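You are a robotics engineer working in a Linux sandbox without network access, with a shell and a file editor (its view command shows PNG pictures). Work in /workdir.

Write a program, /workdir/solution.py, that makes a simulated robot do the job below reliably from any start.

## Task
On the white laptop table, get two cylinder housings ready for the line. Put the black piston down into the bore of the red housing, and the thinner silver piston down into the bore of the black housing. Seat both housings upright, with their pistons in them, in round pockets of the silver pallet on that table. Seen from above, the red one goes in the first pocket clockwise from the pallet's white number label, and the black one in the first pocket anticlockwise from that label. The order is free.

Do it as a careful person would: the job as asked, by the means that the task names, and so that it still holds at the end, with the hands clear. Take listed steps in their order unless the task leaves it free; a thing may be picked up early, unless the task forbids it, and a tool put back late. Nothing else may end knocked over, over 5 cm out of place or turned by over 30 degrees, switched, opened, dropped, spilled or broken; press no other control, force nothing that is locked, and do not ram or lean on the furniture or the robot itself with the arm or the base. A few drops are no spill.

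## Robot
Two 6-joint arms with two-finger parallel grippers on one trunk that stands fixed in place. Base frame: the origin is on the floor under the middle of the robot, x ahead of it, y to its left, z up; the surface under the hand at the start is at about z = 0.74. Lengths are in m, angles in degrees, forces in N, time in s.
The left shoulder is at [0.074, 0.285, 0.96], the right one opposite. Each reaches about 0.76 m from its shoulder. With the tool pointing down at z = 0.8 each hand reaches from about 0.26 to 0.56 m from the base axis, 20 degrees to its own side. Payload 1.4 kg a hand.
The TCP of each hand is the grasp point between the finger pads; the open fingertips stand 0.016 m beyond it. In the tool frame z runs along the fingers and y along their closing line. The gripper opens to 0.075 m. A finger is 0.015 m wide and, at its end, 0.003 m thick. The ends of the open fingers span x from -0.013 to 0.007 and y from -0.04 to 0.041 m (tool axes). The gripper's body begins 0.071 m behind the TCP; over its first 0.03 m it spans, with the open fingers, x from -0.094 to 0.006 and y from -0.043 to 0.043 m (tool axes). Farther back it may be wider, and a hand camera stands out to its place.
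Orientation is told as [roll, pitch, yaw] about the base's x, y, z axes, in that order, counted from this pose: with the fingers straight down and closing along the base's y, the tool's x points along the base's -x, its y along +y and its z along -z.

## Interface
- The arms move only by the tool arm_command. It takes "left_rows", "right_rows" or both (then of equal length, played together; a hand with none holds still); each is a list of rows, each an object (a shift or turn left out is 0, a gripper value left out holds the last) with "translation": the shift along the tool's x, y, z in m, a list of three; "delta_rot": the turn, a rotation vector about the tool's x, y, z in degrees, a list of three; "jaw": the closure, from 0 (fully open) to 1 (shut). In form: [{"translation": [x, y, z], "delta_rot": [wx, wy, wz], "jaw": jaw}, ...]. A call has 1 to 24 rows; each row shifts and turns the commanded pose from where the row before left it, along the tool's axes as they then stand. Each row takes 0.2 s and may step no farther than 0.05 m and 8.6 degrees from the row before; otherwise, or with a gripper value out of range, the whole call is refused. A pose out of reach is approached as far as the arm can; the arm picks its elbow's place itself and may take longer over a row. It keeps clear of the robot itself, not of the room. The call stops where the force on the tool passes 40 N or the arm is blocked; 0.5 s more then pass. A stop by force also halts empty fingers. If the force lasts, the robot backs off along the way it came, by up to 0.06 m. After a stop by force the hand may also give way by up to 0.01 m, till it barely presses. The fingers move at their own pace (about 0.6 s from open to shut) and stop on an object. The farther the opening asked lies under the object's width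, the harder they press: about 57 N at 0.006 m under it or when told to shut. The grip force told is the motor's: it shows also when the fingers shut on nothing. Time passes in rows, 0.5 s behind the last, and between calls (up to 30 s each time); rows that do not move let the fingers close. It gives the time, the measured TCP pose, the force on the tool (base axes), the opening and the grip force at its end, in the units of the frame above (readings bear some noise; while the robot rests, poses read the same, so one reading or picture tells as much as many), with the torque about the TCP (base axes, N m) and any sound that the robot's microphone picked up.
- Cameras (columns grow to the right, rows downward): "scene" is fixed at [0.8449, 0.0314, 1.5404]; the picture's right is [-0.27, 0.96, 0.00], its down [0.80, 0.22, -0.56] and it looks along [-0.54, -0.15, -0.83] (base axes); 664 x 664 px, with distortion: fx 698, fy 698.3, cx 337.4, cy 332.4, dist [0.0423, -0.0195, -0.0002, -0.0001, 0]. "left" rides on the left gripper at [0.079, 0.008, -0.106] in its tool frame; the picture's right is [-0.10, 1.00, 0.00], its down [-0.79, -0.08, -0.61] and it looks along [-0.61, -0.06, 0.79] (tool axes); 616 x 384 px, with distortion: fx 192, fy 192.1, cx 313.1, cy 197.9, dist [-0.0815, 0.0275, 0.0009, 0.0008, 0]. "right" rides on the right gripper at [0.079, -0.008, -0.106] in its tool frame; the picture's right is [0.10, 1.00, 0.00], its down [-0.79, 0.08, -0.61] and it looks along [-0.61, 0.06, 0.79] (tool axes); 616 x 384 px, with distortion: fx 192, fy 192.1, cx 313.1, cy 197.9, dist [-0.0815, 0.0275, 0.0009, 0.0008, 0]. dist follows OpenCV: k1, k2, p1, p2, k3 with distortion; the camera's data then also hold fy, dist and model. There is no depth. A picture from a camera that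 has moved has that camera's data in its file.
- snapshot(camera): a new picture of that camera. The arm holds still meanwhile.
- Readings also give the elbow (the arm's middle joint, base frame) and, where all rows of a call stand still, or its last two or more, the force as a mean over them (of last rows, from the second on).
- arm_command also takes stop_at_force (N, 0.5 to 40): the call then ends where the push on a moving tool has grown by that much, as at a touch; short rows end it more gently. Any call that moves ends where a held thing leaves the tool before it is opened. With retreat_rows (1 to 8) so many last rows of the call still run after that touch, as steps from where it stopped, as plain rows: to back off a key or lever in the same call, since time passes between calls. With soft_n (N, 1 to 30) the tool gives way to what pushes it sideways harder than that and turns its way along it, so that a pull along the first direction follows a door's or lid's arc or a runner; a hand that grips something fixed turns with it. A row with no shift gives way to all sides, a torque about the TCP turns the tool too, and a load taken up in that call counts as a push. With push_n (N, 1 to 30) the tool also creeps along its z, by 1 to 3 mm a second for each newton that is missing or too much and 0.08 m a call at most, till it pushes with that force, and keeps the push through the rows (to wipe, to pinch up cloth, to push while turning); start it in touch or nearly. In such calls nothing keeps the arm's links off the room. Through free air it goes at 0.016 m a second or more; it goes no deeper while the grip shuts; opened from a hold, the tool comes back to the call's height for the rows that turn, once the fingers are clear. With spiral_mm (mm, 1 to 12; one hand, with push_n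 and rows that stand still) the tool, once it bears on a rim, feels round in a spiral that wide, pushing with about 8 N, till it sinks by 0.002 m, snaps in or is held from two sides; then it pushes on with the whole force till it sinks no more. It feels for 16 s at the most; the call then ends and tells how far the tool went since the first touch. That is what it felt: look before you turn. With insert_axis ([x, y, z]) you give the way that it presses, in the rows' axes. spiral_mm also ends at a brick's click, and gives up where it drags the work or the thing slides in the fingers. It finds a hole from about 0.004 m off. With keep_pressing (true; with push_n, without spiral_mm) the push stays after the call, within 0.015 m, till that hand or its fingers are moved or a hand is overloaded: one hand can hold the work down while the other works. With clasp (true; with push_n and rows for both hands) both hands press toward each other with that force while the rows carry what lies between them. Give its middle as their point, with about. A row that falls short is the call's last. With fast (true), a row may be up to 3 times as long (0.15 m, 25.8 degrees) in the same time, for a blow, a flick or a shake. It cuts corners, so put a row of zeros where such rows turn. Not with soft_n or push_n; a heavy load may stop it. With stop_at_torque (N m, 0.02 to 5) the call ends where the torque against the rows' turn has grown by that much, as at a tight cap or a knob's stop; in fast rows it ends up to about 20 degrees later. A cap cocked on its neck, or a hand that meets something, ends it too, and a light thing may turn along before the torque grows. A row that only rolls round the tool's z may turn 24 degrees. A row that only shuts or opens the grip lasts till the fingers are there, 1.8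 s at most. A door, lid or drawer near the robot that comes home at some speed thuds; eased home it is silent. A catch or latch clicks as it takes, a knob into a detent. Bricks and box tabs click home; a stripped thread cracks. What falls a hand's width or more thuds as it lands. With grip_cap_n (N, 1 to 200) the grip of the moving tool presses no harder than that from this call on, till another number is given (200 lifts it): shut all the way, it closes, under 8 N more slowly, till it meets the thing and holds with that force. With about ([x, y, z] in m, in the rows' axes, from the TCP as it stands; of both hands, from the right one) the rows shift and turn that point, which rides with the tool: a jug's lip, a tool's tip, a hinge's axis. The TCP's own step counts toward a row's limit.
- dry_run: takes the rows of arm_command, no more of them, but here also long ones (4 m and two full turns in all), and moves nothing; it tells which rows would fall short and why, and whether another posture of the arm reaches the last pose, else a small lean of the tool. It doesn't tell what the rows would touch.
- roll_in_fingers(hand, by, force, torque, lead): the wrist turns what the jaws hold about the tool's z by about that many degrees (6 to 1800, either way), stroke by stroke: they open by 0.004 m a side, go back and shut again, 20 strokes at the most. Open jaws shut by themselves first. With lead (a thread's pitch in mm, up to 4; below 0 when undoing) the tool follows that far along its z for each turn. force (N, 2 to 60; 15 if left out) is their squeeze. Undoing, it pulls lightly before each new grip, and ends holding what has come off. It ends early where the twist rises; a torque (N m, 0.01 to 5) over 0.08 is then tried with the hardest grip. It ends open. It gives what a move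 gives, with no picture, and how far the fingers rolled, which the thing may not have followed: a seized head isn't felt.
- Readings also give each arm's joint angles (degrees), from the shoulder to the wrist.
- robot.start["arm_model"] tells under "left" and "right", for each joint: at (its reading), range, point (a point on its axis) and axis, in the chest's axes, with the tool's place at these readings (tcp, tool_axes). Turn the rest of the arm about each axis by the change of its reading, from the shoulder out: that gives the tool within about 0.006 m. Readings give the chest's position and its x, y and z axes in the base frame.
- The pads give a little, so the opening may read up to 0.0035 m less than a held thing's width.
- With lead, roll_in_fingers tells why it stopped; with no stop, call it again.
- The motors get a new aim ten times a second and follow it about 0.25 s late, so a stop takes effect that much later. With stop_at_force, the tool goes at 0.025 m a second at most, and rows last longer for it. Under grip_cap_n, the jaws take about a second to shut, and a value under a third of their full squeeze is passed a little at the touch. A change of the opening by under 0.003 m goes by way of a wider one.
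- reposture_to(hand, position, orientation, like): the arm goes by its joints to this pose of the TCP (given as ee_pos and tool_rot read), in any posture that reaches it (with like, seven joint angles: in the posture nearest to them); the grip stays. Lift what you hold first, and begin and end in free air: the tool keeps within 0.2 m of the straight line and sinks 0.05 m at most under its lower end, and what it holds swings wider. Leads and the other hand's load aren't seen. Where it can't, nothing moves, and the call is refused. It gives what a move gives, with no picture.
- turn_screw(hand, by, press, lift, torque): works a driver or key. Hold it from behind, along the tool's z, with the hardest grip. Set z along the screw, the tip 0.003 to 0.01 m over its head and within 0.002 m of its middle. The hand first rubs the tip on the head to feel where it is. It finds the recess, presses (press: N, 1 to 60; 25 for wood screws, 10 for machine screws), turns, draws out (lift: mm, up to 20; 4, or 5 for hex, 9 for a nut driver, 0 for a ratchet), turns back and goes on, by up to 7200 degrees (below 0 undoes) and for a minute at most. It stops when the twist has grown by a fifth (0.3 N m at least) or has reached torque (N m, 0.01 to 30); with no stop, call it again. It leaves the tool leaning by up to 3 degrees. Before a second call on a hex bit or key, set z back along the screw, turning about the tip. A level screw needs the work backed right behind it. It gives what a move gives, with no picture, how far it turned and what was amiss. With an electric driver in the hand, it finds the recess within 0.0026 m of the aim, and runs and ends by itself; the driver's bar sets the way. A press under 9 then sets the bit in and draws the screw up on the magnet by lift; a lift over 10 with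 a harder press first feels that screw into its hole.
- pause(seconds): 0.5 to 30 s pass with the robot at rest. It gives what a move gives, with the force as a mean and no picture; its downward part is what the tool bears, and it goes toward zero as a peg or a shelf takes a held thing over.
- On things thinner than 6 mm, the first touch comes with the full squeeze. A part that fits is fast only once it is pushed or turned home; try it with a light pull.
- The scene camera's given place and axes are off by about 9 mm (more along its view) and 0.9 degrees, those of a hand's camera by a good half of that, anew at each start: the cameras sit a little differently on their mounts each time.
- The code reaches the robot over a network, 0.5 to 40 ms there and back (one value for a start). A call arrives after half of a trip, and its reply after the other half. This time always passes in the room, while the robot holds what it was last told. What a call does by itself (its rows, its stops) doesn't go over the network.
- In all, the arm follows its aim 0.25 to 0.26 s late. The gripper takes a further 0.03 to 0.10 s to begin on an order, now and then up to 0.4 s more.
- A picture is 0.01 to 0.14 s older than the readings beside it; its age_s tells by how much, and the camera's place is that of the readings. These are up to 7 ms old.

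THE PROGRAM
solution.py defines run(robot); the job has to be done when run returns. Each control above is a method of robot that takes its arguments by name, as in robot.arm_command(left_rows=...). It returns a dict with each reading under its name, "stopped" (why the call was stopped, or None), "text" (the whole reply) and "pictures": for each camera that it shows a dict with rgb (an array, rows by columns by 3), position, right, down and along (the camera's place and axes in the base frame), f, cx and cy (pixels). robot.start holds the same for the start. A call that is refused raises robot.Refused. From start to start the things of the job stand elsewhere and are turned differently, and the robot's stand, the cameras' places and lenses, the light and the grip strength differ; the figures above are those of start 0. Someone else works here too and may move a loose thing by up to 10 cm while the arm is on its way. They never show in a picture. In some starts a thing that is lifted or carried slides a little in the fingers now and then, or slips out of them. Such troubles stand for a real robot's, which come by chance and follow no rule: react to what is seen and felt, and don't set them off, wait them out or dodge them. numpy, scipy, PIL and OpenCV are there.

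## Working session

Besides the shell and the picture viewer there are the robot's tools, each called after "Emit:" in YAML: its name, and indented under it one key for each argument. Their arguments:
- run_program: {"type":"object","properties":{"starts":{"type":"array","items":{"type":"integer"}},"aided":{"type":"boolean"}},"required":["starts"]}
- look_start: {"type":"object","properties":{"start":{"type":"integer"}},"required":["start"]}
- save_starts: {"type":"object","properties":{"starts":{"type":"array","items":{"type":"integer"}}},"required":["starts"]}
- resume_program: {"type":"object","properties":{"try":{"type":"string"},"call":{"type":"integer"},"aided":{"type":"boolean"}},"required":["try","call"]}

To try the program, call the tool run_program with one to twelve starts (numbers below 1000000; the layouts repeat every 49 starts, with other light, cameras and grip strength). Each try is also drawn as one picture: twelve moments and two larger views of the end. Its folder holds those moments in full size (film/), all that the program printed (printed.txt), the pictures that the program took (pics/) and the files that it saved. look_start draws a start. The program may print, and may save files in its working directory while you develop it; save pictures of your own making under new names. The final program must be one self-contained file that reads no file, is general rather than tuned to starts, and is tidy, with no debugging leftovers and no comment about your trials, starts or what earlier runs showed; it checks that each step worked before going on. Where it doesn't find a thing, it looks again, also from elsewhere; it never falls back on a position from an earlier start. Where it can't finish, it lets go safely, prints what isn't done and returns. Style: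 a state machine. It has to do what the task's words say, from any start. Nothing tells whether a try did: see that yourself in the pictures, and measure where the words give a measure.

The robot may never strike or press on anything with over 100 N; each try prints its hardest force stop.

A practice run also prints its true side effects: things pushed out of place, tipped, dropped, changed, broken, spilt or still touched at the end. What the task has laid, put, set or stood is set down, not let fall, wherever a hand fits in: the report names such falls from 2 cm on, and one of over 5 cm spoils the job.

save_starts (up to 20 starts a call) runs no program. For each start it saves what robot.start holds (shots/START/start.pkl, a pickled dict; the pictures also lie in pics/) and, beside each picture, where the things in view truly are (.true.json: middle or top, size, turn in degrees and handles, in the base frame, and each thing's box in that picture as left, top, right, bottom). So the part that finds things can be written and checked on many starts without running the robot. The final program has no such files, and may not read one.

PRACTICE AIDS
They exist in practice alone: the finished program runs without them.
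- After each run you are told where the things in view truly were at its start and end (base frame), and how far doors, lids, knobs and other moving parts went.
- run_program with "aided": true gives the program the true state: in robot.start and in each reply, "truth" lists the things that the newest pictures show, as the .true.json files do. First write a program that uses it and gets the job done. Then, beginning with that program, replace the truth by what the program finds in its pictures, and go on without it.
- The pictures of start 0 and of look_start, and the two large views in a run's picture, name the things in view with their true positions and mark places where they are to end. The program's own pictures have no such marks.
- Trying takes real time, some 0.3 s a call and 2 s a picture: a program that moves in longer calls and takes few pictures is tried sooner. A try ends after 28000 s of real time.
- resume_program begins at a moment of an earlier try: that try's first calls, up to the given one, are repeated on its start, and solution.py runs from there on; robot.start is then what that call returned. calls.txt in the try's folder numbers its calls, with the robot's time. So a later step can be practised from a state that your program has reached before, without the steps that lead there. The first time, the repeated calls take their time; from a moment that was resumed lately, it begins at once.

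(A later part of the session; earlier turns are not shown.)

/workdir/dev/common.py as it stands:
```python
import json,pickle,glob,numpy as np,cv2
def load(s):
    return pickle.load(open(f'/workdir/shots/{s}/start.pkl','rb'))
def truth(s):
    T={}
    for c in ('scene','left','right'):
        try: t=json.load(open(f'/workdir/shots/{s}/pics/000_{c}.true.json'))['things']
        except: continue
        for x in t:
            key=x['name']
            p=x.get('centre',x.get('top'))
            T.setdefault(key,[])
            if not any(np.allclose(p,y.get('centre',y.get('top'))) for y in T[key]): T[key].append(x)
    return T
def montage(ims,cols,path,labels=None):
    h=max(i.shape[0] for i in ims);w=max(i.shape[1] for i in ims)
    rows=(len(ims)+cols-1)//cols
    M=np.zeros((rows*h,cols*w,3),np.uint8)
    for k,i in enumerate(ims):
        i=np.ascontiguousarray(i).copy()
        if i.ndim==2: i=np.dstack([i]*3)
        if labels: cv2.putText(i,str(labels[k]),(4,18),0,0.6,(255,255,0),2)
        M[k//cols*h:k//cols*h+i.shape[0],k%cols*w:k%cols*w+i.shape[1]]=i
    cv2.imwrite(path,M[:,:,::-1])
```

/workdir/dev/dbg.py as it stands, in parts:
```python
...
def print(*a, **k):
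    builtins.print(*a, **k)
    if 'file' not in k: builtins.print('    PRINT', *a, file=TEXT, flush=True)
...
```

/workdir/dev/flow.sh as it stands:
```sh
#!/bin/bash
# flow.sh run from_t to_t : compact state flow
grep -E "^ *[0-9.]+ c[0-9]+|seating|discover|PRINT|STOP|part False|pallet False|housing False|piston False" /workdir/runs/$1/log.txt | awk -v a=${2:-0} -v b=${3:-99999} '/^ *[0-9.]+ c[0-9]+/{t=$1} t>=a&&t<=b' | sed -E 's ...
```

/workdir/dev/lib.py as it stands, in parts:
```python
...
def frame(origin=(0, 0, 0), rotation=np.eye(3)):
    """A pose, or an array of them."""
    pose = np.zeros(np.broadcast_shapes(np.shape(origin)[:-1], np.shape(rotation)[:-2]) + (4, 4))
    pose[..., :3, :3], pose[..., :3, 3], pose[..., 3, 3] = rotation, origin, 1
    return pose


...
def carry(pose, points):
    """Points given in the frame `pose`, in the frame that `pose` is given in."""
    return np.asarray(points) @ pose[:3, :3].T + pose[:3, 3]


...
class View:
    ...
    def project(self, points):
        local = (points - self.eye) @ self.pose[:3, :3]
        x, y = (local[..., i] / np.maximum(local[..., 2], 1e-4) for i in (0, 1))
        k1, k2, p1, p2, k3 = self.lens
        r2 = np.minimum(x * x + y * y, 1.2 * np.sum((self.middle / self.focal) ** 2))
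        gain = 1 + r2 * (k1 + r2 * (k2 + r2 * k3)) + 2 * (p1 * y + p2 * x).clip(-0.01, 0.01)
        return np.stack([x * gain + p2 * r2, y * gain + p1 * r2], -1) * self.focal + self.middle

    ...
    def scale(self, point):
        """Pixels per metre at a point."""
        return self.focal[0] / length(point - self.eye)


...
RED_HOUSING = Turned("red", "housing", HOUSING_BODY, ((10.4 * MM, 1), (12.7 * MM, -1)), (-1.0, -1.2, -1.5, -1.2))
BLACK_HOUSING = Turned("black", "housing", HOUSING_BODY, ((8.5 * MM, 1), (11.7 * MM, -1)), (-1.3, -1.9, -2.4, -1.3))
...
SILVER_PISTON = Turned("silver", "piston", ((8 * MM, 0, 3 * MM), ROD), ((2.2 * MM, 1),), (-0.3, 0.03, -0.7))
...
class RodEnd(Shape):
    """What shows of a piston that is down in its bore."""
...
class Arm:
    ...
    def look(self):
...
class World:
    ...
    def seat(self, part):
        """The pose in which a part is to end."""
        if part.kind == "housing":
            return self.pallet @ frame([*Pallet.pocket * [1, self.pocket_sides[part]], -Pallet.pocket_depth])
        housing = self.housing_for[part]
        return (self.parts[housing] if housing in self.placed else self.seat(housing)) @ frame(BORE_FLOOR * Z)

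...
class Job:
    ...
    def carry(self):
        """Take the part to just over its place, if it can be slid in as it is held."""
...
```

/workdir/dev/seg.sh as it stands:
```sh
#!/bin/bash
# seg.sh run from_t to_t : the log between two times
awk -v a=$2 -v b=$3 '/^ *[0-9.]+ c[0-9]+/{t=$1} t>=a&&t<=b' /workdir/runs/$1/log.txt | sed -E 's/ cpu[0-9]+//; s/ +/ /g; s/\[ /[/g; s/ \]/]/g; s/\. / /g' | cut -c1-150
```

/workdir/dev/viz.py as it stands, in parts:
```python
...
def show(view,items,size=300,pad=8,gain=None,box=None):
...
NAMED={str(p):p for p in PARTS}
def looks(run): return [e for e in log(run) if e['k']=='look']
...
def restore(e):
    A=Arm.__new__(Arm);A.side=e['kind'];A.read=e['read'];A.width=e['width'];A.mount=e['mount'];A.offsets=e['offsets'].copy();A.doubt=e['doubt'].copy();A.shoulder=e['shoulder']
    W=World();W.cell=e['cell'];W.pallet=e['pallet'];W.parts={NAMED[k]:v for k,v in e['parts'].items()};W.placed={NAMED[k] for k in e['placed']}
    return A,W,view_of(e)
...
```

Emit:
run_program:
  starts: [17,47,46,11,15,3,4,6,7,10,13,14]
  aided: true

```text
start 17: the program ran to its end; ended at 428 s after 190 calls; force stops 0; side effects: none; picture: runs/020_start17/film.png
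truly, at the start (base frame, m): large piston middle [0.618, -0.303, 0.752], turned 169.0 degrees; housing red top [0.524, -0.284, 0.743], turned 147.0 degrees; small piston middle [0.477, -0.419, 0.752], turned -40.0 degrees; housing black top [0.464, -0.256, 0.743], turned -4.0 degrees; large-bore housing middle [0.524, -0.284, 0.752], turned 137.0 degrees; fourth pocket of pallet 04 top [0.343, -0.027, 0.777], turned -93.0 degrees; small-bore housing middle [0.464, -0.256, 0.752], turned 90.0 degrees; second pocket of pallet 04 top [0.453, -0.033, 0.777], turned -93.0 degrees; laptop lid middle [0.358, -0.553, 0.869], turned to 125.1 degrees (shut 0.0, open 135.0); laptop middle [0.228, -0.413, 0.752], turned -137.0 degrees; carrier pallet middle [0.4, 0.004, 0.76], turned -93.0 degrees; network plug tab middle [0.344, -0.25, 0.765], turned to -0.0 degrees (shut 0.0, open 18.0); network plug middle [0.344, -0.25, 0.754], turned -137.0 degrees; charging plug middle [0.235, -0.597, 0.752], turned -137.0 degrees; large-bore housing middle [0.516, -0.375, 0.752], turned 135.0 degrees; network lead middle [0.514, -0.081, 0.745]
truly, at the end (base frame, m): large piston middle [0.341, -0.027, 0.792], turned -146.0 degrees; housing red top [0.342, -0.027, 0.78], turned -171.0 degrees; small piston middle [0.453, -0.033, 0.792], turned 61.0 degrees; housing black top [0.453, -0.033, 0.78], turned 25.0 degrees; large-bore housing middle [0.342, -0.027, 0.789], turned 179.0 degrees; fourth pocket of pallet 04 top [0.343, -0.027, 0.777], turned -93.0 degrees; small-bore housing middle [0.453, -0.033, 0.789], turned 119.0 degrees; second pocket of pallet 04 top [0.454, -0.032, 0.777], turned -93.0 degrees; laptop lid middle [0.358, -0.553, 0.869], turned to 125.1 degrees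 (shut 0.0, open 135.0); laptop middle [0.228, -0.413, 0.752], turned -137.0 degrees; network plug tab middle [0.344, -0.25, 0.765], turned to -0.0 degrees (shut 0.0, open 18.0); network plug middle [0.344, -0.25, 0.754], turned -137.0 degrees; charging plug middle [0.235, -0.597, 0.752], turned -137.0 degrees
truly, parts that move: laptop lid turns from 0 (shut) to 135 (open) degrees: 125.1 at the start, 125.1 to 125.1 on the way, 125.1 at the end; network plug tab turns from 0 (shut) to 18 (open) degrees: -0 at the start, -0 to -0 on the way, -0 at the end; air pressure knob turns from 0 (shut) to 240 (open) degrees: 180 at the start, 180 to 180 on the way, 180 at the end
Done: both housings are in their pockets, each with its piston.

start 47: the program ran to its end; ended at 341 s after 172 calls; force stops 0; side effects: none; picture: runs/020_start47/film.png
truly, at the start (base frame, m): large piston middle [0.624, -0.069, 0.752], turned -151.0 degrees; housing red top [0.637, -0.152, 0.743], turned 170.0 degrees; small piston middle [0.438, -0.416, 0.752], turned -40.0 degrees; housing black top [0.468, -0.095, 0.743], turned -85.0 degrees; large-bore housing middle [0.637, -0.152, 0.752], turned 160.0 degrees; fourth pocket of pallet 04 top [0.405, 0.142, 0.777], turned 134.0 degrees; small-bore housing middle [0.468, -0.095, 0.752], turned 9.0 degrees; second pocket of pallet 04 top [0.325, 0.065, 0.777], turned 134.0 degrees; carrier pallet middle [0.388, 0.078, 0.76], turned 134.0 degrees; network plug tab middle [0.308, -0.215, 0.765], turned to -0.0 degrees (shut 0.0, open 18.0); network plug middle [0.309, -0.214, 0.754], turned -137.0 degrees; network lead middle [0.479, -0.046, 0.745]; laptop middle [0.192, -0.378, 0.752], turned -137.0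 degrees; large-bore housing middle [0.481, -0.339, 0.752], turned 135.0 degrees; laptop lid middle [0.323, -0.518, 0.869], turned to 125.1 degrees (shut 0.0, open 135.0)
truly, at the end (base frame, m): large piston middle [0.404, 0.142, 0.792], turned -119.0 degrees; housing red top [0.404, 0.141, 0.78], turned -151.0 degrees; small piston middle [0.327, 0.071, 0.813], turned -95.0 degrees; housing black top [0.324, 0.066, 0.78], turned -59.0 degrees; large-bore housing middle [0.404, 0.141, 0.789], turned -161.0 degrees; fourth pocket of pallet 04 top [0.405, 0.142, 0.777], turned 134.0 degrees; small-bore housing middle [0.324, 0.066, 0.789], turned 35.0 degrees; second pocket of pallet 04 top [0.325, 0.065, 0.777], turned 134.0 degrees; laptop lid middle [0.323, -0.518, 0.869], turned to 125.1 degrees (shut 0.0, open 135.0); laptop middle [0.192, -0.378, 0.752], turned -137.0 degrees; network plug tab middle [0.308, -0.215, 0.765], turned to -0.0 degrees (shut 0.0, open 18.0); network plug middle [0.309, -0.214, 0.754], turned -137.0 degrees; large-bore housing middle [0.481, -0.339, 0.752], turned 135.0 degrees
truly, parts that move: network plug tab turns from 0 (shut) to 18 (open) degrees: -0 at the start, -0 to -0 on the way, -0 at the end; laptop lid turns from 0 (shut) to 135 (open) degrees: 125.1 at the start, 125.1 to 125.1 on the way, 125.1 at the end; air pressure knob turns from 0 (shut) to 240 (open) degrees: 180 at the start, 180 to 180 on the way, 180 at the end
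Done: both housings are in their pockets, each with its piston.

start 46: the program ran to its end; ended at 352 s after 156 calls; force stops 0; side effects: none; picture: runs/020_start46/film.png
truly, at the start (base frame, m): large piston middle [0.709, -0.217, 0.752], turned 174.0 degrees; housing red top [0.621, -0.339, 0.743], turned 120.0 degrees; small piston middle [0.519, -0.481, 0.752], turned 96.0 degrees; housing black top [0.377, -0.189, 0.743], turned 161.0 degrees; large-bore housing middle [0.621, -0.339, 0.752], turned 110.0 degrees; fourth pocket of pallet 04 top [0.437, 0.091, 0.777], turned 171.0 degrees; small-bore housing middle [0.377, -0.189, 0.752], turned -105.0 degrees; second pocket of pallet 04 top [0.419, -0.018, 0.777], turned 171.0 degrees; network plug tab middle [0.379, -0.285, 0.765], turned to -0.0 degrees (shut 0.0, open 18.0); network plug middle [0.379, -0.285, 0.754], turned -137.0 degrees; carrier pallet middle [0.462, 0.03, 0.76], turned 171.0 degrees; laptop middle [0.263, -0.448, 0.752], turned -137.0 degrees; laptop lid middle [0.394, -0.588, 0.869], turned to 125.1 degrees (shut 0.0, open 135.0); network lead middle [0.549, -0.116, 0.745]; large-bore housing middle [0.552, -0.41, 0.752], turned 135.0 degrees
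truly, at the end (base frame, m): large piston middle [0.436, 0.09, 0.792], turned -144.0 degrees; housing red top [0.437, 0.09, 0.78], turned 170.0 degrees; small piston middle [0.419, -0.018, 0.792], turned 50.0 degrees; housing black top [0.419, -0.018, 0.78], turned 169.0 degrees; large-bore housing middle [0.437, 0.09, 0.789], turned 160.0 degrees; fourth pocket of pallet 04 top [0.437, 0.091, 0.777], turned 171.0 degrees; small-bore housing middle [0.419, -0.018, 0.789], turned -97.0 degrees; second pocket of pallet 04 top [0.419, -0.018, 0.777], turned 171.0 degrees; laptop lid middle [0.394, -0.588, 0.869], turned to 125.1 degrees (shut 0.0, open 135.0); laptop middle [0.263, -0.448, 0.752], turned -137.0 degrees; network plug tab middle [0.379, -0.285, 0.765], turned to -0.0 degrees (shut 0.0, open 18.0); network plug middle [0.379, -0.285, 0.754], turned -137.0 degrees
truly, parts that move: network plug tab turns from 0 (shut) to 18 (open) degrees: -0 at the start, -0 to -0 on the way, -0 at the end; laptop lid turns from 0 (shut) to 135 (open) degrees: 125.1 at the start, 125.1 to 125.1 on the way, 125.1 at the end; air pressure knob turns from 0 (shut) to 240 (open) degrees: 180 at the start, 180 to 180 on the way, 180 at the end
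Done: both housings are in their pockets, each with its piston.

start 11: the program ran to its end; ended at 611 s after 362 calls; force stops 0; side effects: none; picture: runs/020_start11/film.png
truly, at the start (base frame, m): large piston middle [0.731, -0.168, 0.752], turned -147.0 degrees; housing red top [0.664, -0.234, 0.743], turned -119.0 degrees; small piston middle [0.52, -0.233, 0.752], turned -57.0 degrees; housing black top [0.53, -0.076, 0.743], turned 1.0 degrees; large-bore housing middle [0.664, -0.234, 0.752], turned -129.0 degrees; fourth pocket of pallet 04 top [0.435, 0.167, 0.777], turned 173.0 degrees; small-bore housing middle [0.53, -0.076, 0.752], turned 95.0 degrees; second pocket of pallet 04 top [0.422, 0.057, 0.777], turned 173.0 degrees; network plug tab middle [0.379, -0.215, 0.765], turned to -0.0 degrees (shut 0.0, open 18.0); network plug middle [0.379, -0.214, 0.754], turned -137.0 degrees; carrier pallet middle [0.462, 0.107, 0.76], turned 173.0 degrees; laptop middle [0.263, -0.378, 0.752], turned -137.0 degrees; laptop lid middle [0.394, -0.518, 0.869], turned to 125.1 degrees (shut 0.0, open 135.0); large-bore housing middle [0.552, -0.339, 0.752], turned 135.0 degrees; network lead middle [0.549, -0.046, 0.745]
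truly, at the end (base frame, m): large piston middle [0.558, 0.112, 0.747], turned 100.0 degrees; housing red top [0.443, 0.176, 0.78], turned 38.0 degrees; small piston middle [0.42, 0.067, 0.792], turned -15.0 degrees; housing black top [0.42, 0.067, 0.78], turned 76.0 degrees; large-bore housing middle [0.443, 0.176, 0.789], turned 28.0 degrees; fourth pocket of pallet 04 top [0.442, 0.176, 0.777], turned 169.0 degrees; small-bore housing middle [0.42, 0.067, 0.789], turned 170.0 degrees; second pocket of pallet 04 top [0.421, 0.067, 0.777], turned 169.0 degrees; laptop lid middle [0.394, -0.518, 0.869], turned to 125.1 degrees (shut 0.0, open 135.0); laptop middle [0.263, -0.378, 0.752], turned -137.0 degrees; network plug tab middle [0.379, -0.215, 0.765], turned to -0.0 degrees (shut 0.0, open 18.0); network plug middle [0.379, -0.214, 0.754], turned -137.0 degrees
truly, parts that move: network plug tab turns from 0 (shut) to 18 (open) degrees: -0 at the start, -0 to -0 on the way, -0 at the end; laptop lid turns from 0 (shut) to 135 (open) degrees: 125.1 at the start, 125.1 to 125.1 on the way, 125.1 at the end; air pressure knob turns from 0 (shut) to 240 (open) degrees: 180 at the start, 180 to 180 on the way, 180 at the end
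the black housing is not seated
the red housing is not seated
the red housing is not seated
Done: both housings are in their pockets, each with its piston.

start 15: the program ran to its end; ended at 439 s after 176 calls; force stops 0; side effects: none; picture: runs/020_start15/film.png
truly, at the start (base frame, m): large piston middle [0.557, -0.174, 0.752], turned -127.0 degrees; housing red top [0.663, -0.218, 0.743], turned 17.0 degrees; small piston middle [0.597, -0.378, 0.752], turned 112.0 degrees; housing black top [0.377, -0.137, 0.76], turned -53.0 degrees; large-bore housing middle [0.663, -0.218, 0.752], turned 7.0 degrees; fourth pocket of pallet 04 top [0.479, 0.162, 0.777], turned 113.0 degrees; small-bore housing middle [0.385, -0.132, 0.76], turned -53.0 degrees; second pocket of pallet 04 top [0.376, 0.119, 0.777], turned 113.0 degrees; network plug tab middle [0.379, -0.215, 0.765], turned to -0.0 degrees (shut 0.0, open 18.0); network plug middle [0.379, -0.214, 0.754], turned -137.0 degrees; laptop middle [0.263, -0.378, 0.752], turned -137.0 degrees; carrier pallet middle [0.44, 0.109, 0.76], turned 113.0 degrees; large-bore housing middle [0.552, -0.339, 0.752], turned 135.0 degrees; laptop lid middle [0.394, -0.518, 0.869], turned to 125.1 degrees (shut 0.0, open 135.0); network lead middle [0.549, -0.046, 0.745]
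truly, at the end (base frame, m): large piston middle [0.485, 0.165, 0.792], turned -91.0 degrees; housing red top [0.486, 0.165, 0.78], turned 67.0 degrees; small piston middle [0.597, -0.378, 0.752], turned 112.0 degrees; housing black top [0.384, 0.122, 0.799], turned 68.0 degrees; large-bore housing middle [0.486, 0.165, 0.789], turned 57.0 degrees; fourth pocket of pallet 04 top [0.487, 0.165, 0.777], turned 113.0 degrees; small-bore housing middle [0.384, 0.122, 0.789], turned -26.0 degrees; second pocket of pallet 04 top [0.385, 0.121, 0.777], turned 113.0 degrees; laptop lid middle [0.394, -0.518, 0.869], turned to 125.1 degrees (shut 0.0, open 135.0); laptop middle [0.263, -0.378, 0.752], turned -137.0 degrees; network plug tab middle [0.379, -0.215, 0.765], turned to -0.0 degrees (shut 0.0, open 18.0); network plug middle [0.379, -0.214, 0.754], turned -137.0 degrees
truly, parts that move: network plug tab turns from 0 (shut) to 18 (open) degrees: -0 at the start, -0 to -0 on the way, -0 at the end; laptop lid turns from 0 (shut) to 135 (open) degrees: 125.1 at the start, 125.1 to 125.1 on the way, 125.1 at the end; air pressure knob turns from 0 (shut) to 240 (open) degrees: 180 at the start, 180 to 180 on the way, 180 at the end
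the black housing is not seated
Not done: the black housing is not in its place.
Not done: the silver piston is not in its place.

start 3: the program ran to its end; ended at 264 s after 158 calls; force stops 0; side effects: none; picture: runs/020_start3/film.png
truly, at the start (base frame, m): large piston middle [0.722, -0.152, 0.752], turned -23.0 degrees; housing red top [0.643, -0.247, 0.743], turned -109.0 degrees; small piston middle [0.559, -0.354, 0.752], turned 132.0 degrees; housing black top [0.545, -0.301, 0.743], turned 37.0 degrees; large-bore housing middle [0.643, -0.247, 0.752], turned -119.0 degrees; fourth pocket of pallet 04 top [0.451, 0.04, 0.777], turned 78.0 degrees; small-bore housing middle [0.545, -0.301, 0.752], turned 131.0 degrees; second pocket of pallet 04 top [0.342, 0.063, 0.777], turned 78.0 degrees; carrier pallet middle [0.389, 0.018, 0.76], turned 78.0 degrees; network plug tab middle [0.344, -0.25, 0.765], turned to -0.0 degrees (shut 0.0, open 18.0); network plug middle [0.344, -0.25, 0.754], turned -137.0 degrees; network lead middle [0.514, -0.081, 0.745]; laptop middle [0.228, -0.413, 0.752], turned -137.0 degrees; laptop lid middle [0.358, -0.553, 0.869], turned to 125.1 degrees (shut 0.0, open 135.0); large-bore housing middle [0.516, -0.375, 0.752], turned 135.0 degrees
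truly, at the end (base frame, m): large piston middle [0.45, 0.04, 0.792], turned 2.0 degrees; housing red top [0.451, 0.04, 0.78], turned -85.0 degrees; small piston middle [0.344, 0.066, 0.792], turned -165.0 degrees; housing black top [0.343, 0.066, 0.78], turned 92.0 degrees; large-bore housing middle [0.451, 0.04, 0.789], turned -95.0 degrees; fourth pocket of pallet 04 top [0.452, 0.04, 0.777], turned 76.0 degrees; small-bore housing middle [0.343, 0.066, 0.789], turned -174.0 degrees; second pocket of pallet 04 top [0.344, 0.067, 0.777], turned 76.0 degrees; laptop lid middle [0.358, -0.553, 0.869], turned to 125.1 degrees (shut 0.0, open 135.0); laptop middle [0.228, -0.413, 0.752], turned -137.0 degrees; network plug tab middle [0.344, -0.25, 0.765], turned to -0.0 degrees (shut 0.0, open 18.0); network plug middle [0.344, -0.25, 0.754], turned -137.0 degrees
truly, parts that move: network plug tab turns from 0 (shut) to 18 (open) degrees: -0 at the start, -0 to -0 on the way, -0 at the end; laptop lid turns from 0 (shut) to 135 (open) degrees: 125.1 at the start, 125.1 to 125.1 on the way, 125.1 at the end; air pressure knob turns from 0 (shut) to 240 (open) degrees: 180 at the start, 180 to 180 on the way, 180 at the end
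Done: both housings are in their pockets, each with its piston.

start 4: the program ran to its end; ended at 267 s after 159 calls; force stops 0; side effects: none; picture: runs/020_start4/film.png
truly, at the start (base frame, m): large piston middle [0.709, -0.232, 0.752], turned 93.0 degrees; housing red top [0.677, -0.28, 0.743], turned 126.0 degrees; small piston middle [0.607, -0.32, 0.752], turned -165.0 degrees; housing black top [0.515, -0.298, 0.743], turned -94.0 degrees; large-bore housing middle [0.677, -0.28, 0.752], turned 116.0 degrees; fourth pocket of pallet 04 top [0.259, -0.065, 0.777], turned -122.0 degrees; small-bore housing middle [0.515, -0.298, 0.752], turned 0.0 degrees; second pocket of pallet 04 top [0.353, -0.124, 0.777], turned -122.0 degrees; network plug tab middle [0.379, -0.285, 0.765], turned to -0.0 degrees (shut 0.0, open 18.0); carrier pallet middle [0.325, -0.066, 0.76], turned -122.0 degrees; network plug middle [0.379, -0.285, 0.754], turned -137.0 degrees; laptop middle [0.263, -0.448, 0.752], turned -137.0 degrees; laptop lid middle [0.394, -0.588, 0.869], turned to 125.1 degrees (shut 0.0, open 135.0); large-bore housing middle [0.552, -0.41, 0.752], turned 135.0 degrees; network lead middle [0.549, -0.116, 0.745]
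truly, at the end (base frame, m): large piston middle [0.259, -0.066, 0.792], turned -156.0 degrees; housing red top [0.259, -0.066, 0.78], turned 171.0 degrees; small piston middle [0.352, -0.124, 0.792], turned -131.0 degrees; housing black top [0.352, -0.124, 0.78], turned -63.0 degrees; large-bore housing middle [0.259, -0.066, 0.789], turned 161.0 degrees; fourth pocket of pallet 04 top [0.259, -0.065, 0.777], turned -122.0 degrees; small-bore housing middle [0.352, -0.124, 0.789], turned 31.0 degrees; second pocket of pallet 04 top [0.353, -0.124, 0.777], turned -122.0 degrees; laptop lid middle [0.394, -0.588, 0.869], turned to 125.1 degrees (shut 0.0, open 135.0); laptop middle [0.263, -0.448, 0.752], turned -137.0 degrees; network plug tab middle [0.379, -0.285, 0.765], turned to -0.0 degrees (shut 0.0, open 18.0); network plug middle [0.379, -0.285, 0.754], turned -137.0 degrees
truly, parts that move: network plug tab turns from 0 (shut) to 18 (open) degrees: -0 at the start, -0 to -0 on the way, -0 at the end; laptop lid turns from 0 (shut) to 135 (open) degrees: 125.1 at the start, 125.1 to 125.1 on the way, 125.1 at the end; air pressure knob turns from 0 (shut) to 240 (open) degrees: 180 at the start, 180 to 180 on the way, 180 at the end
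Done: both housings are in their pockets, each with its piston.

start 6: the program ran to its end; ended at 275 s after 162 calls; force stops 0; side effects: none; picture: runs/020_start6/film.png
truly, at the start (base frame, m): large piston middle [0.668, -0.173, 0.752], turned -17.0 degrees; housing red top [0.477, -0.277, 0.743], turned -56.0 degrees; small piston middle [0.434, -0.378, 0.752], turned -90.0 degrees; housing black top [0.399, -0.31, 0.743], turned -76.0 degrees; large-bore housing middle [0.477, -0.277, 0.752], turned -66.0 degrees; fourth pocket of pallet 04 top [0.471, -0.009, 0.777], turned 28.0 degrees; small-bore housing middle [0.399, -0.31, 0.752], turned 18.0 degrees; second pocket of pallet 04 top [0.419, 0.089, 0.777], turned 28.0 degrees; laptop lid middle [0.323, -0.588, 0.869], turned to 125.1 degrees (shut 0.0, open 135.0); large-bore housing middle [0.481, -0.41, 0.752], turned 135.0 degrees; network plug tab middle [0.308, -0.285, 0.765], turned to -0.0 degrees (shut 0.0, open 18.0); network plug middle [0.309, -0.285, 0.754], turned -137.0 degrees; laptop middle [0.192, -0.448, 0.752], turned -137.0 degrees; air shut-off valve middle [0.727, 0.55, 0.853], turned to 90.0 degrees (shut 0.0, open 90.0); emergency stop middle [0.537, 0.742, 0.87], slid to 0.0 (shut 0.0, open 0.007); network lead middle [0.479, -0.116, 0.745]
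truly, at the end (base frame, m): large piston middle [0.472, -0.007, 0.792], turned -2.0 degrees; housing red top [0.472, -0.007, 0.78], turned -25.0 degrees; small piston middle [0.421, 0.09, 0.792], turned -18.0 degrees; housing black top [0.42, 0.09, 0.78], turned -20.0 degrees; large-bore housing middle [0.472, -0.007, 0.789], turned -35.0 degrees; fourth pocket of pallet 04 top [0.473, -0.007, 0.777], turned 29.0 degrees; small-bore housing middle [0.42, 0.09, 0.789], turned 74.0 degrees; second pocket of pallet 04 top [0.42, 0.09, 0.777], turned 29.0 degrees; laptop lid middle [0.323, -0.588, 0.869], turned to 125.1 degrees (shut 0.0, open 135.0); laptop middle [0.192, -0.448, 0.752], turned -137.0 degrees; network plug tab middle [0.308, -0.285, 0.765], turned to -0.0 degrees (shut 0.0, open 18.0); network plug middle [0.309, -0.285, 0.754], turned -137.0 degrees; large-bore housing middle [0.481, -0.41, 0.752], turned 135.0 degrees
truly, parts that move: laptop lid turns from 0 (shut) to 135 (open) degrees: 125.1 at the start, 125.1 to 125.1 on the way, 125.1 at the end; network plug tab turns from 0 (shut) to 18 (open) degrees: -0 at the start, -0 to -0 on the way, -0 at the end; air shut-off valve turns from 0 (shut) to 90 (open) degrees: 90 at the start, 90 to 90 on the way, 90 at the end; emergency stop slides from 0 (shut) to 7 (open) mm: 0 at the start, 0 to 0 on the way, 0 at the end; main switch turns from 0 (shut) to 90 (open) degrees: 90 at the start, 90 to 90 on the way, 90 at the end; air pressure knob turns from 0 (shut) to 240 (open) degrees: 180 at the start, 180 to 180 on the way, 180 at the end
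Done: both housings are in their pockets, each with its piston.

start 7: the program ran to its end; ended at 291 s after 121 calls; force stops 0; side effects: none; picture: runs/020_start7/film.png
truly, at the start (base frame, m): large piston middle [0.643, -0.154, 0.752], turned -27.0 degrees; housing red top [0.706, -0.18, 0.743], turned -29.0 degrees; small piston middle [0.511, -0.275, 0.752], turned 59.0 degrees; housing black top [0.57, -0.255, 0.743], turned -171.0 degrees; large-bore housing middle [0.706, -0.18, 0.752], turned -39.0 degrees; fourth pocket of pallet 04 top [0.486, 0.01, 0.777], turned -5.0 degrees; small-bore housing middle [0.57, -0.255, 0.752], turned -77.0 degrees; second pocket of pallet 04 top [0.497, 0.12, 0.777], turned -5.0 degrees; network plug tab middle [0.379, -0.215, 0.765], turned to -0.0 degrees (shut 0.0, open 18.0); carrier pallet middle [0.457, 0.069, 0.76], turned -5.0 degrees; network plug middle [0.379, -0.214, 0.754], turned -137.0 degrees; laptop middle [0.263, -0.378, 0.752], turned -137.0 degrees; laptop lid middle [0.394, -0.518, 0.869], turned to 125.1 degrees (shut 0.0, open 135.0); network lead middle [0.549, -0.046, 0.745]; large-bore housing middle [0.552, -0.339, 0.752], turned 135.0 degrees
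truly, at the end (base frame, m): large piston middle [0.643, -0.154, 0.752], turned -27.0 degrees; housing red top [0.742, -0.122, 0.743], turned -31.0 degrees; small piston middle [0.498, 0.121, 0.792], turned 101.0 degrees; housing black top [0.498, 0.121, 0.78], turned -112.0 degrees; large-bore housing middle [0.742, -0.122, 0.752], turned -41.0 degrees; fourth pocket of pallet 04 top [0.487, 0.011, 0.777], turned -6.0 degrees; small-bore housing middle [0.498, 0.121, 0.789], turned -18.0 degrees; second pocket of pallet 04 top [0.498, 0.121, 0.777], turned -6.0 degrees; laptop lid middle [0.394, -0.518, 0.869], turned to 125.1 degrees (shut 0.0, open 135.0); laptop middle [0.263, -0.378, 0.752], turned -137.0 degrees; network plug tab middle [0.379, -0.215, 0.765], turned to -0.0 degrees (shut 0.0, open 18.0); network plug middle [0.379, -0.214, 0.754], turned -137.0 degrees
truly, parts that move: network plug tab turns from 0 (shut) to 18 (open) degrees: -0 at the start, -0 to -0 on the way, -0 at the end; laptop lid turns from 0 (shut) to 135 (open) degrees: 125.1 at the start, 125.1 to 125.1 on the way, 125.1 at the end; air pressure knob turns from 0 (shut) to 240 (open) degrees: 180 at the start, 180 to 180 on the way, 180 at the end
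Not done: the red housing is not in its place.
Not done: the black piston is not in its place.

start 10: the program ran to its end; ended at 269 s after 157 calls; force stops 0; side effects: none; picture: runs/020_start10/film.png
truly, at the start (base frame, m): large piston middle [0.679, -0.218, 0.752], turned 138.0 degrees; housing red top [0.503, -0.272, 0.743], turned 166.0 degrees; small piston middle [0.547, -0.246, 0.752], turned -133.0 degrees; housing black top [0.474, -0.144, 0.743], turned 92.0 degrees; large-bore housing middle [0.503, -0.272, 0.752], turned 156.0 degrees; fourth pocket of pallet 04 top [0.35, 0.072, 0.777], turned -156.0 degrees; small-bore housing middle [0.474, -0.144, 0.752], turned -174.0 degrees; second pocket of pallet 04 top [0.396, -0.029, 0.777], turned -156.0 degrees; carrier pallet middle [0.404, 0.035, 0.76], turned -156.0 degrees; network plug tab middle [0.344, -0.25, 0.765], turned to -0.0 degrees (shut 0.0, open 18.0); network plug middle [0.344, -0.25, 0.754], turned -137.0 degrees; laptop middle [0.228, -0.413, 0.752], turned -137.0 degrees; network lead middle [0.514, -0.081, 0.745]; laptop lid middle [0.358, -0.553, 0.869], turned to 125.1 degrees (shut 0.0, open 135.0); large-bore housing middle [0.516, -0.375, 0.752], turned 135.0 degrees
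truly, at the end (base frame, m): large piston middle [0.349, 0.07, 0.792], turned -171.0 degrees; housing red top [0.349, 0.071, 0.78], turned -146.0 degrees; small piston middle [0.396, -0.03, 0.792], turned -105.0 degrees; housing black top [0.396, -0.03, 0.78], turned 168.0 degrees; large-bore housing middle [0.349, 0.071, 0.789], turned -156.0 degrees; fourth pocket of pallet 04 top [0.35, 0.072, 0.777], turned -155.0 degrees; small-bore housing middle [0.396, -0.03, 0.789], turned -98.0 degrees; second pocket of pallet 04 top [0.396, -0.029, 0.777], turned -155.0 degrees; laptop lid middle [0.358, -0.553, 0.869], turned to 125.1 degrees (shut 0.0, open 135.0); laptop middle [0.228, -0.413, 0.752], turned -137.0 degrees; network plug tab middle [0.344, -0.25, 0.765], turned to -0.0 degrees (shut 0.0, open 18.0); network plug middle [0.344, -0.25, 0.754], turned -137.0 degrees; large-bore housing middle [0.516, -0.375, 0.752], turned 135.0 degrees
truly, parts that move: network plug tab turns from 0 (shut) to 18 (open) degrees: -0 at the start, -0 to -0 on the way, -0 at the end; laptop lid turns from 0 (shut) to 135 (open) degrees: 125.1 at the start, 125.1 to 125.1 on the way, 125.1 at the end; air pressure knob turns from 0 (shut) to 240 (open) degrees: 180 at the start, 180 to 180 on the way, 180 at the end
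Done: both housings are in their pockets, each with its piston.

start 13: the program ran to its end; ended at 299 s after 185 calls; force stops 0; side effects: none; picture: runs/020_start13/film.png
truly, at the start (base frame, m): large piston middle [0.665, -0.219, 0.752], turned 80.0 degrees; housing red top [0.606, -0.366, 0.743], turned 146.0 degrees; small piston middle [0.546, -0.392, 0.752], turned -152.0 degrees; housing black top [0.52, -0.346, 0.743], turned -142.0 degrees; large-bore housing middle [0.606, -0.366, 0.752], turned 136.0 degrees; fourth pocket of pallet 04 top [0.39, -0.13, 0.777], turned -13.0 degrees; small-bore housing middle [0.52, -0.346, 0.752], turned -48.0 degrees; second pocket of pallet 04 top [0.415, -0.022, 0.777], turned -13.0 degrees; carrier pallet middle [0.369, -0.068, 0.76], turned -13.0 degrees; network plug tab middle [0.344, -0.321, 0.765], turned to -0.0 degrees (shut 0.0, open 18.0); network plug middle [0.344, -0.32, 0.754], turned -137.0 degrees; laptop lid middle [0.358, -0.624, 0.869], turned to 125.1 degrees (shut 0.0, open 135.0); laptop middle [0.228, -0.484, 0.752], turned -137.0 degrees; large-bore housing middle [0.516, -0.445, 0.752], turned 135.0 degrees; network lead middle [0.514, -0.152, 0.745]
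truly, at the end (base frame, m): large piston middle [0.386, -0.132, 0.792], turned 105.0 degrees; housing red top [0.386, -0.133, 0.78], turned 178.0 degrees; small piston middle [0.41, -0.024, 0.792], turned -97.0 degrees; housing black top [0.41, -0.024, 0.78], turned -89.0 degrees; large-bore housing middle [0.386, -0.133, 0.789], turned 168.0 degrees; fourth pocket of pallet 04 top [0.386, -0.133, 0.777], turned -12.0 degrees; small-bore housing middle [0.41, -0.024, 0.789], turned 5.0 degrees; second pocket of pallet 04 top [0.41, -0.024, 0.777], turned -12.0 degrees; laptop lid middle [0.358, -0.624, 0.869], turned to 125.1 degrees (shut 0.0, open 135.0); laptop middle [0.228, -0.484, 0.752], turned -137.0 degrees; network plug tab middle [0.344, -0.321, 0.765], turned to -0.0 degrees (shut 0.0, open 18.0); network plug middle [0.344, -0.32, 0.754], turned -137.0 degrees
truly, parts that move: network plug tab turns from 0 (shut) to 18 (open) degrees: -0 at the start, -0 to -0 on the way, -0 at the end; laptop lid turns from 0 (shut) to 135 (open) degrees: 125.1 at the start, 125.1 to 125.1 on the way, 125.1 at the end; air pressure knob turns from 0 (shut) to 240 (open) degrees: 180 at the start, 180 to 180 on the way, 180 at the end
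the black housing is not seated
Done: both housings are in their pockets, each with its piston.

start 14: the program ran to its end; ended at 231 s after 132 calls; force stops 0; side effects: none; picture: runs/020_start14/film.png
truly, at the start (base frame, m): large piston middle [0.656, -0.337, 0.752], turned 42.0 degrees; housing red top [0.699, -0.248, 0.743], turned -151.0 degrees; small piston middle [0.461, -0.345, 0.752], turned 99.0 degrees; housing black top [0.525, -0.177, 0.743], turned -62.0 degrees; large-bore housing middle [0.699, -0.248, 0.752], turned -161.0 degrees; fourth pocket of pallet 04 top [0.385, -0.025, 0.777], turned 142.0 degrees; small-bore housing middle [0.525, -0.177, 0.752], turned 32.0 degrees; second pocket of pallet 04 top [0.316, -0.112, 0.777], turned 142.0 degrees; network plug tab middle [0.379, -0.285, 0.765], turned to -0.0 degrees (shut 0.0, open 18.0); network plug middle [0.379, -0.285, 0.754], turned -137.0 degrees; laptop middle [0.263, -0.448, 0.752], turned -137.0 degrees; carrier pallet middle [0.377, -0.09, 0.76], turned 142.0 degrees; laptop lid middle [0.394, -0.588, 0.869], turned to 125.1 degrees (shut 0.0, open 135.0); large-bore housing middle [0.552, -0.41, 0.752], turned 135.0 degrees; network lead middle [0.549, -0.116, 0.745]; charging lead middle [0.405, -0.689, 0.745]
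truly, at the end (base frame, m): large piston middle [0.389, -0.023, 0.792], turned 83.0 degrees; housing red top [0.388, -0.022, 0.78], turned -117.0 degrees; small piston middle [0.317, -0.107, 0.792], turned 146.0 degrees; housing black top [0.318, -0.107, 0.78], turned -41.0 degrees; large-bore housing middle [0.388, -0.022, 0.789], turned -127.0 degrees; fourth pocket of pallet 04 top [0.389, -0.021, 0.777], turned 140.0 degrees; small-bore housing middle [0.318, -0.107, 0.789], turned 53.0 degrees; second pocket of pallet 04 top [0.317, -0.107, 0.777], turned 140.0 degrees; laptop lid middle [0.394, -0.588, 0.869], turned to 125.1 degrees (shut 0.0, open 135.0); laptop middle [0.263, -0.448, 0.752], turned -137.0 degrees; network plug tab middle [0.379, -0.285, 0.765], turned to -0.0 degrees (shut 0.0, open 18.0); network plug middle [0.379, -0.285, 0.754], turned -137.0 degrees
truly, parts that move: network plug tab turns from 0 (shut) to 18 (open) degrees: -0 at the start, -0 to -0 on the way, -0 at the end; laptop lid turns from 0 (shut) to 135 (open) degrees: 125.1 at the start, 125.1 to 125.1 on the way, 125.1 at the end; air pressure knob turns from 0 (shut) to 240 (open) degrees: 180 at the start, 180 to 180 on the way, 180 at the end
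Done: both housings are in their pockets, each with its piston.
```

```bash
cd /workdir/dev; awk '/examine silver/{f=1} f' ../runs/020_start47/log.txt | grep -v -E "^      fit|correct|pallet True" | sed -E 's/ cpu[0-9]+//; s/ +/ /g' | cut -c1-140 | tail -n +12 | head -70
```

```text
 look 32 right
 part None moved [0. 0. 0.] tilt 0
 284.9 c142 grip silver piston r w24.3 q[ -5. 68. 57. 73. 22. -20.]
 grasp error (tool) [-1.1 -1.1 -1.8]
 287.7 c145 lift silver piston r w7.3 q[ -5. 68. 57. 73. 22. -20.]
 look 33 right
 hold [-4.9 0.2 33.3] lean -22.2 change [1.9 0.2 1.2] 2.2 
 291.7 c148 carry silver piston r w7.3 q[ 6. 67. 53. 64. 31. -33.]
 298.2 c150 align silver piston r w7.3 q[ 41. 43. 77. 56. -19. 66.]
 look 34 right
 hold [-5.4 0. 33.1] lean -24.0 change [-0.5 -0.1 -0.1] -1.8 est [ 5.6 -0.1 66.4] t15 TRUE [ 5. -1. 71.] t15
 housing True [0.6 0.9 0.1] tilt 0.0
 look 35 right
 hold [-5.5 0.1 33.1] lean -23.9 change [-0.1 0. 0. ] 0.0 est [ 2. 1.7 44.1] t13 TRUE [-1. 2. 48.] t13
 housing True [0.3 1. 0.1] tilt 0.0
 before nudge [ 6.9 0.4 10.2]
 finger height 15.8
 310.5 c159 land silver piston r w7.3 q[ 40. 46. 77. 53. -23. 65.]
 slide cost 3.1 tilt -14 off [11. 1. 11.8] droop [-0.1 0.2 -0.9 0.1 -0.4 -0.2]
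 pressed to [ 8.8 1.7 -3. ] [-1.1, -1.1, 1.8]
 312.2 c160 slide silver piston r w7.3 q[ 40. 47. 78. 51. -23. 65.]
 pressed to [ 3.8 3.1 -4.6] [5.4, 3.0, 0.5]
 pressed to [ 3.1 3.2 -5. ] [-4.0, -3.0, 0.3]
 319.1 c165 inspect silver piston r w12.3 q[ 40. 53. 61. 70. -24. 65.]
 look 36 right
 seating 0.32 TRUE [-1. 1. 12.] t0
 housing True [-0.8 0.7 0.1] tilt 0.1
 piston True (array([0. , 0.5, 0. ]), 8.1) TRUE [ 2. 6. 36.] t0
 324.8 c167 choose silver piston r w12.3 q[54. 40. 83. 37. -1. 1.]
 324.8 c167 inspect black piston r w12.3 q[54. 40. 83. 37. -1. 1.]
 look 37 right
 seating 0.64 TRUE [-1. -1. 12.] t0
 housing True [-0.6 -1. -0.2] tilt 0.1
 piston True (array([-0.5, 0.5, 0. ]), 11.4) TRUE [-1. 0. 15.] t0
 328.3 c169 choose black piston r w12.3 q[53. 55. 58. 37. 0. 1.]
 328.3 c169 finish None r w12.3 q[53. 55. 58. 37. 0. 1.]
 PRINT Done: both housings are in their pockets, each with its piston.
```

```bash
cd /workdir/dev; cat > crop.py <<'E'
# crop.py run:look[:r|b] ... : zoom on a pocket
from viz import *
from PIL import Image
import sys
ims=[];lab=[]
for a in sys.argv[1:]:
    run,n,*w=a.split(':');e=looks(run)[int(n)];A,W,v=restore(e);part=NAMED.get(e['part']);h=W.housing_for.get(part,part)
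    if w: h={'r':RED_HOUSING,'b':BLACK_HOUSING}[w[0]]
    c=carry(W.seat(h),.025*Z);uv=v.project(c);half=.042*v.scale(c)
    im=show(v,[(h.sunk,W.seat(h))][:0] or [(RodEnd(SILVER_PISTON),W.seat(h)@frame(-9*Z))],size=300,box=(*uv,half))
    ims.append(im[::-1,::-1]);lab.append(a[4:]+' '+e['state'][:4])
montage(ims,4,'/tmp/a.png',lab)
E
python crop.py 020_start47:{34,35,36,37}; ./flow.sh 020_start11 | cut -c1-3500
```

```text
0 survey None r|disc True [648.4 -218.8 740. ] 0|disc True [516.7 -60.9 740. ] 0|disc True [536.2 -322.9 740. ] 0|disc True [716.5 -154.5 740. ] 0|disc True [506.1 -217.3 740. ] 0|7 choose None r|7 calibrate rh r|53 choose rh r|53 approach rh r|71 grip rh r|74 lift rh r|77 carry rh r|83 align rh r|86 land rh r|88 slide rh r|95 inspect rh r|seating 0.60 TRUE [0. 1. 12.] t0|96 choose rh r|96 approach bh r|112 grip bh r|115 lift bh r|117 carry bh r|122 align bh r|136 land bh r|141 align bh r|143 carry bh r|145 align bh r|147 carry bh r|148 align bh r|160 land bh r|162 slide bh r|170 align bh r|179 land bh r|181 slide bh r|188 align bh r|198 land bh r|200 slide bh r|209 inspect bh r|seating -0.88 TRUE [-2. -2. 15.] t9|PRINT the bh is not seated|211 choose bh r|211 approach bh r|223 grip bh r|227 lift bh r|229 carry bh r|229 put_aside bh r|239 choose bh r|239 approach bh r|250 grip bh r|253 lift bh r|255 carry bh r|257 align bh r|261 land bh r|263 slide bh r|272 inspect bh r|seating 0.63 TRUE [0. 0. 12.] t0|274 choose bh r|274 approach bp r|289 grip bp r|292 lift bp r|294 carry bp r|300 align bp r|307 land bp r|309 slide bp r|317 inspect bp r|seating -0.50 TRUE [0. 9. 44.] t14|seating -0.50 TRUE [-3. 9. 38.] t14|PRINT the rh is not seated|321 search rh r|disc no|321 search rh r|disc no|325 search rh r|disc no|336 search rh r|disc no|346 search rh r|disc no|355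 search rh r|disc no|362 search rh r|disc True [472.1 -193.8 759.9] 90|367 choose rh r|367 examine rh r|393 choose rh r|393 approach rh r|421 grip rh r|425 lift rh r|427 carry rh r|433 align rh r|443 land rh r|445 slide rh r|450 align rh r|453 land rh r|456 slide rh r|463 inspect rh r|seating -0.88 TRUE [4. 3. 16.] t10|PRINT the rh is not seated|465 choose rh r|465 approach rh r|483 grip rh r|486 lift rh r|489 carry rh r|489 put_aside rh r|499 choose rh r|499 approach rh r|518 grip rh r|522 lift rh r|524 carry rh r|528 align rh r|534 land rh r|536 slide rh r|543 inspect rh r|seating 0.94 TRUE [1. 0. 12.] t0|544 choose rh r|544 approach sp r|555 choose sp r|555 approach sp r|567 grip sp r|570 lift sp r|572 carry sp r|576 align sp r|584 land sp r|586 slide sp r|593 inspect sp r|seating 0.47 TRUE [-1. 0. 12.] t0|594 choose sp r|594 inspect bp r|seating 0.91 TRUE [1. 0. 12.] t0|598 choose bp r|598 finish None r|PRINT Done: both hs are in their pockets, each with its p.|
```

View /tmp/a.png

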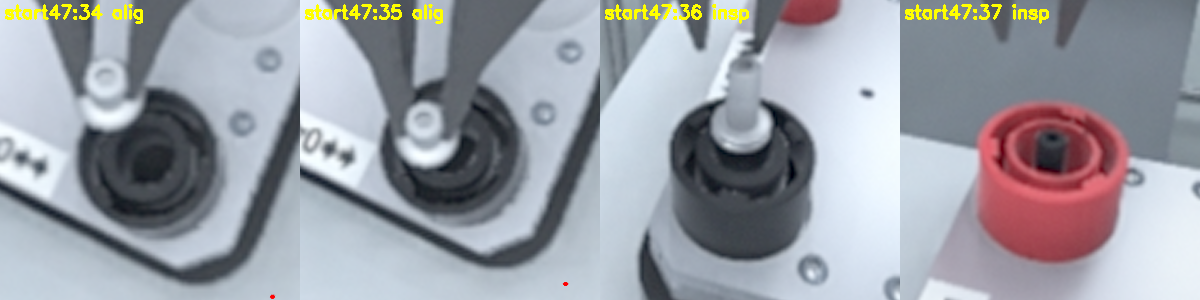

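```bash
cd /workdir/dev; ./seg.sh 020_start11 274 322 | grep -v -E "^ fit|correct|pallet True|search" | head -50; ./seg.sh 020_start11 594 599 | grep -E "look|piston"; python - <<'E'
from viz import *
for e in looks('020_start11'):
    if e['t']>290 and e['t']<326 or e['t']>590: print(e['n'],e['state'],end='; ')
E
```

```text
 274.2 c178 choose black housing r w58.2 q[46 51 65 40 1 1.]
 274.2 c178 approach black piston r w58.2 q[46 51 65 40 1 1.]
 grasp cost 2.0 lean 50 skew 0 far [-36.4 -7.1 47.2] at [705.1 -158.6 740.] tilt 0
 look 37 right
 part True moved [14.3 8.5 0.] tilt 0
 look 38 right
 part True moved [4.5 4.6 0.] tilt 0
 look 39 right
 part True moved [0.8 1.7 0.] tilt 0
 289.5 c188 grip black piston r w24.2 q[12 81 32 17 2 0.]
 grasp error (tool) [0.1 -1.3 0.7]
 292.3 c191 lift black piston r w7.5 q[12 82 31 17 2 0.]
 look 40 right
 hold [16 0.3 20.8] lean 49.2 change [-1.2 0.3 -0.8] -1.2 
 294.6 c194 carry black piston r w7.5 q[12 62 60 9 2 0.]
 short by 8 [0.1 0 1.4 -0.8 -0 -0.1]
 300.3 c195 align black piston r w7.4 q[52 55 54 33 1 -0.]
 look 41 right
 hold [16 0.2 20.8] lean 49.3 change [0 -0.1 -0.] 0.1 est [-2.6 -1.9 66.8] t12 TRUE [-2 -6 63.] t13
 housing True [-0.2 -0.3 -0.2] tilt 0.4
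 look 42 right
 hold [16 0.1 20.8] lean 49.5 change [-0 -0.1 -0.] 0.2 est [-2.1 -3.5 46.4] t12 TRUE [-3 -6 47.] t12
 housing True [-0.3 -0.2 -0.2] tilt 0.0
 before nudge [-6.2 -0.9 9.9]
 finger height 10.5
 307.7 c201 land black piston r w7.4 q[52 55 59 27 0 0.]
 slide cost 1.2 tilt 12 off [-6.1 0.1 10.] droop [-0 -0.1 0.3 -0.2 0.1 -0.2]
 pressed to [-5.5 -0 -0.5] [-2.6, -3.3, 2.2]
 309.4 c202 slide black piston r w7.4 q[52 56 61 25 0 0.]
 pressed to [4.2 0.3 -7.9] [-6.0, -6.3, 0.3]
 pressed to [-0.6 0.5 -12.7] [8.0, 9.4, -2.0]
 317.2 c208 inspect black piston r w10.4 q[52 50 72 13 1 -0.]
 look 43 right
 seating -0.50 TRUE [0 9 44.] t14
 look 44 right
 seating -0.50 TRUE [-3 9 38.] t14
 PRINT the red housing is not seated
 look 45 right
 discover red housing False False False
 look 46 right
 discover red housing False False False
 594.9 c357 choose silver piston r w12.2 q[47 51 63 41 1 1.]
 594.9 c357 inspect black piston r w12.2 q[47 51 63 41 1 1.]
 look 81 right
 piston True (array([1., -1., -1.]), 5.0) 
 598.1 c359 choose black piston r w12.2 q[52 55 65 16 2 1.]
 PRINT Done: both housings are in their pockets, each with its piston.
40 lift; 41 align; 42 align; 43 inspect; 44 inspect; 45 search; 46 search; 80 inspect; 81 inspect; 
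```

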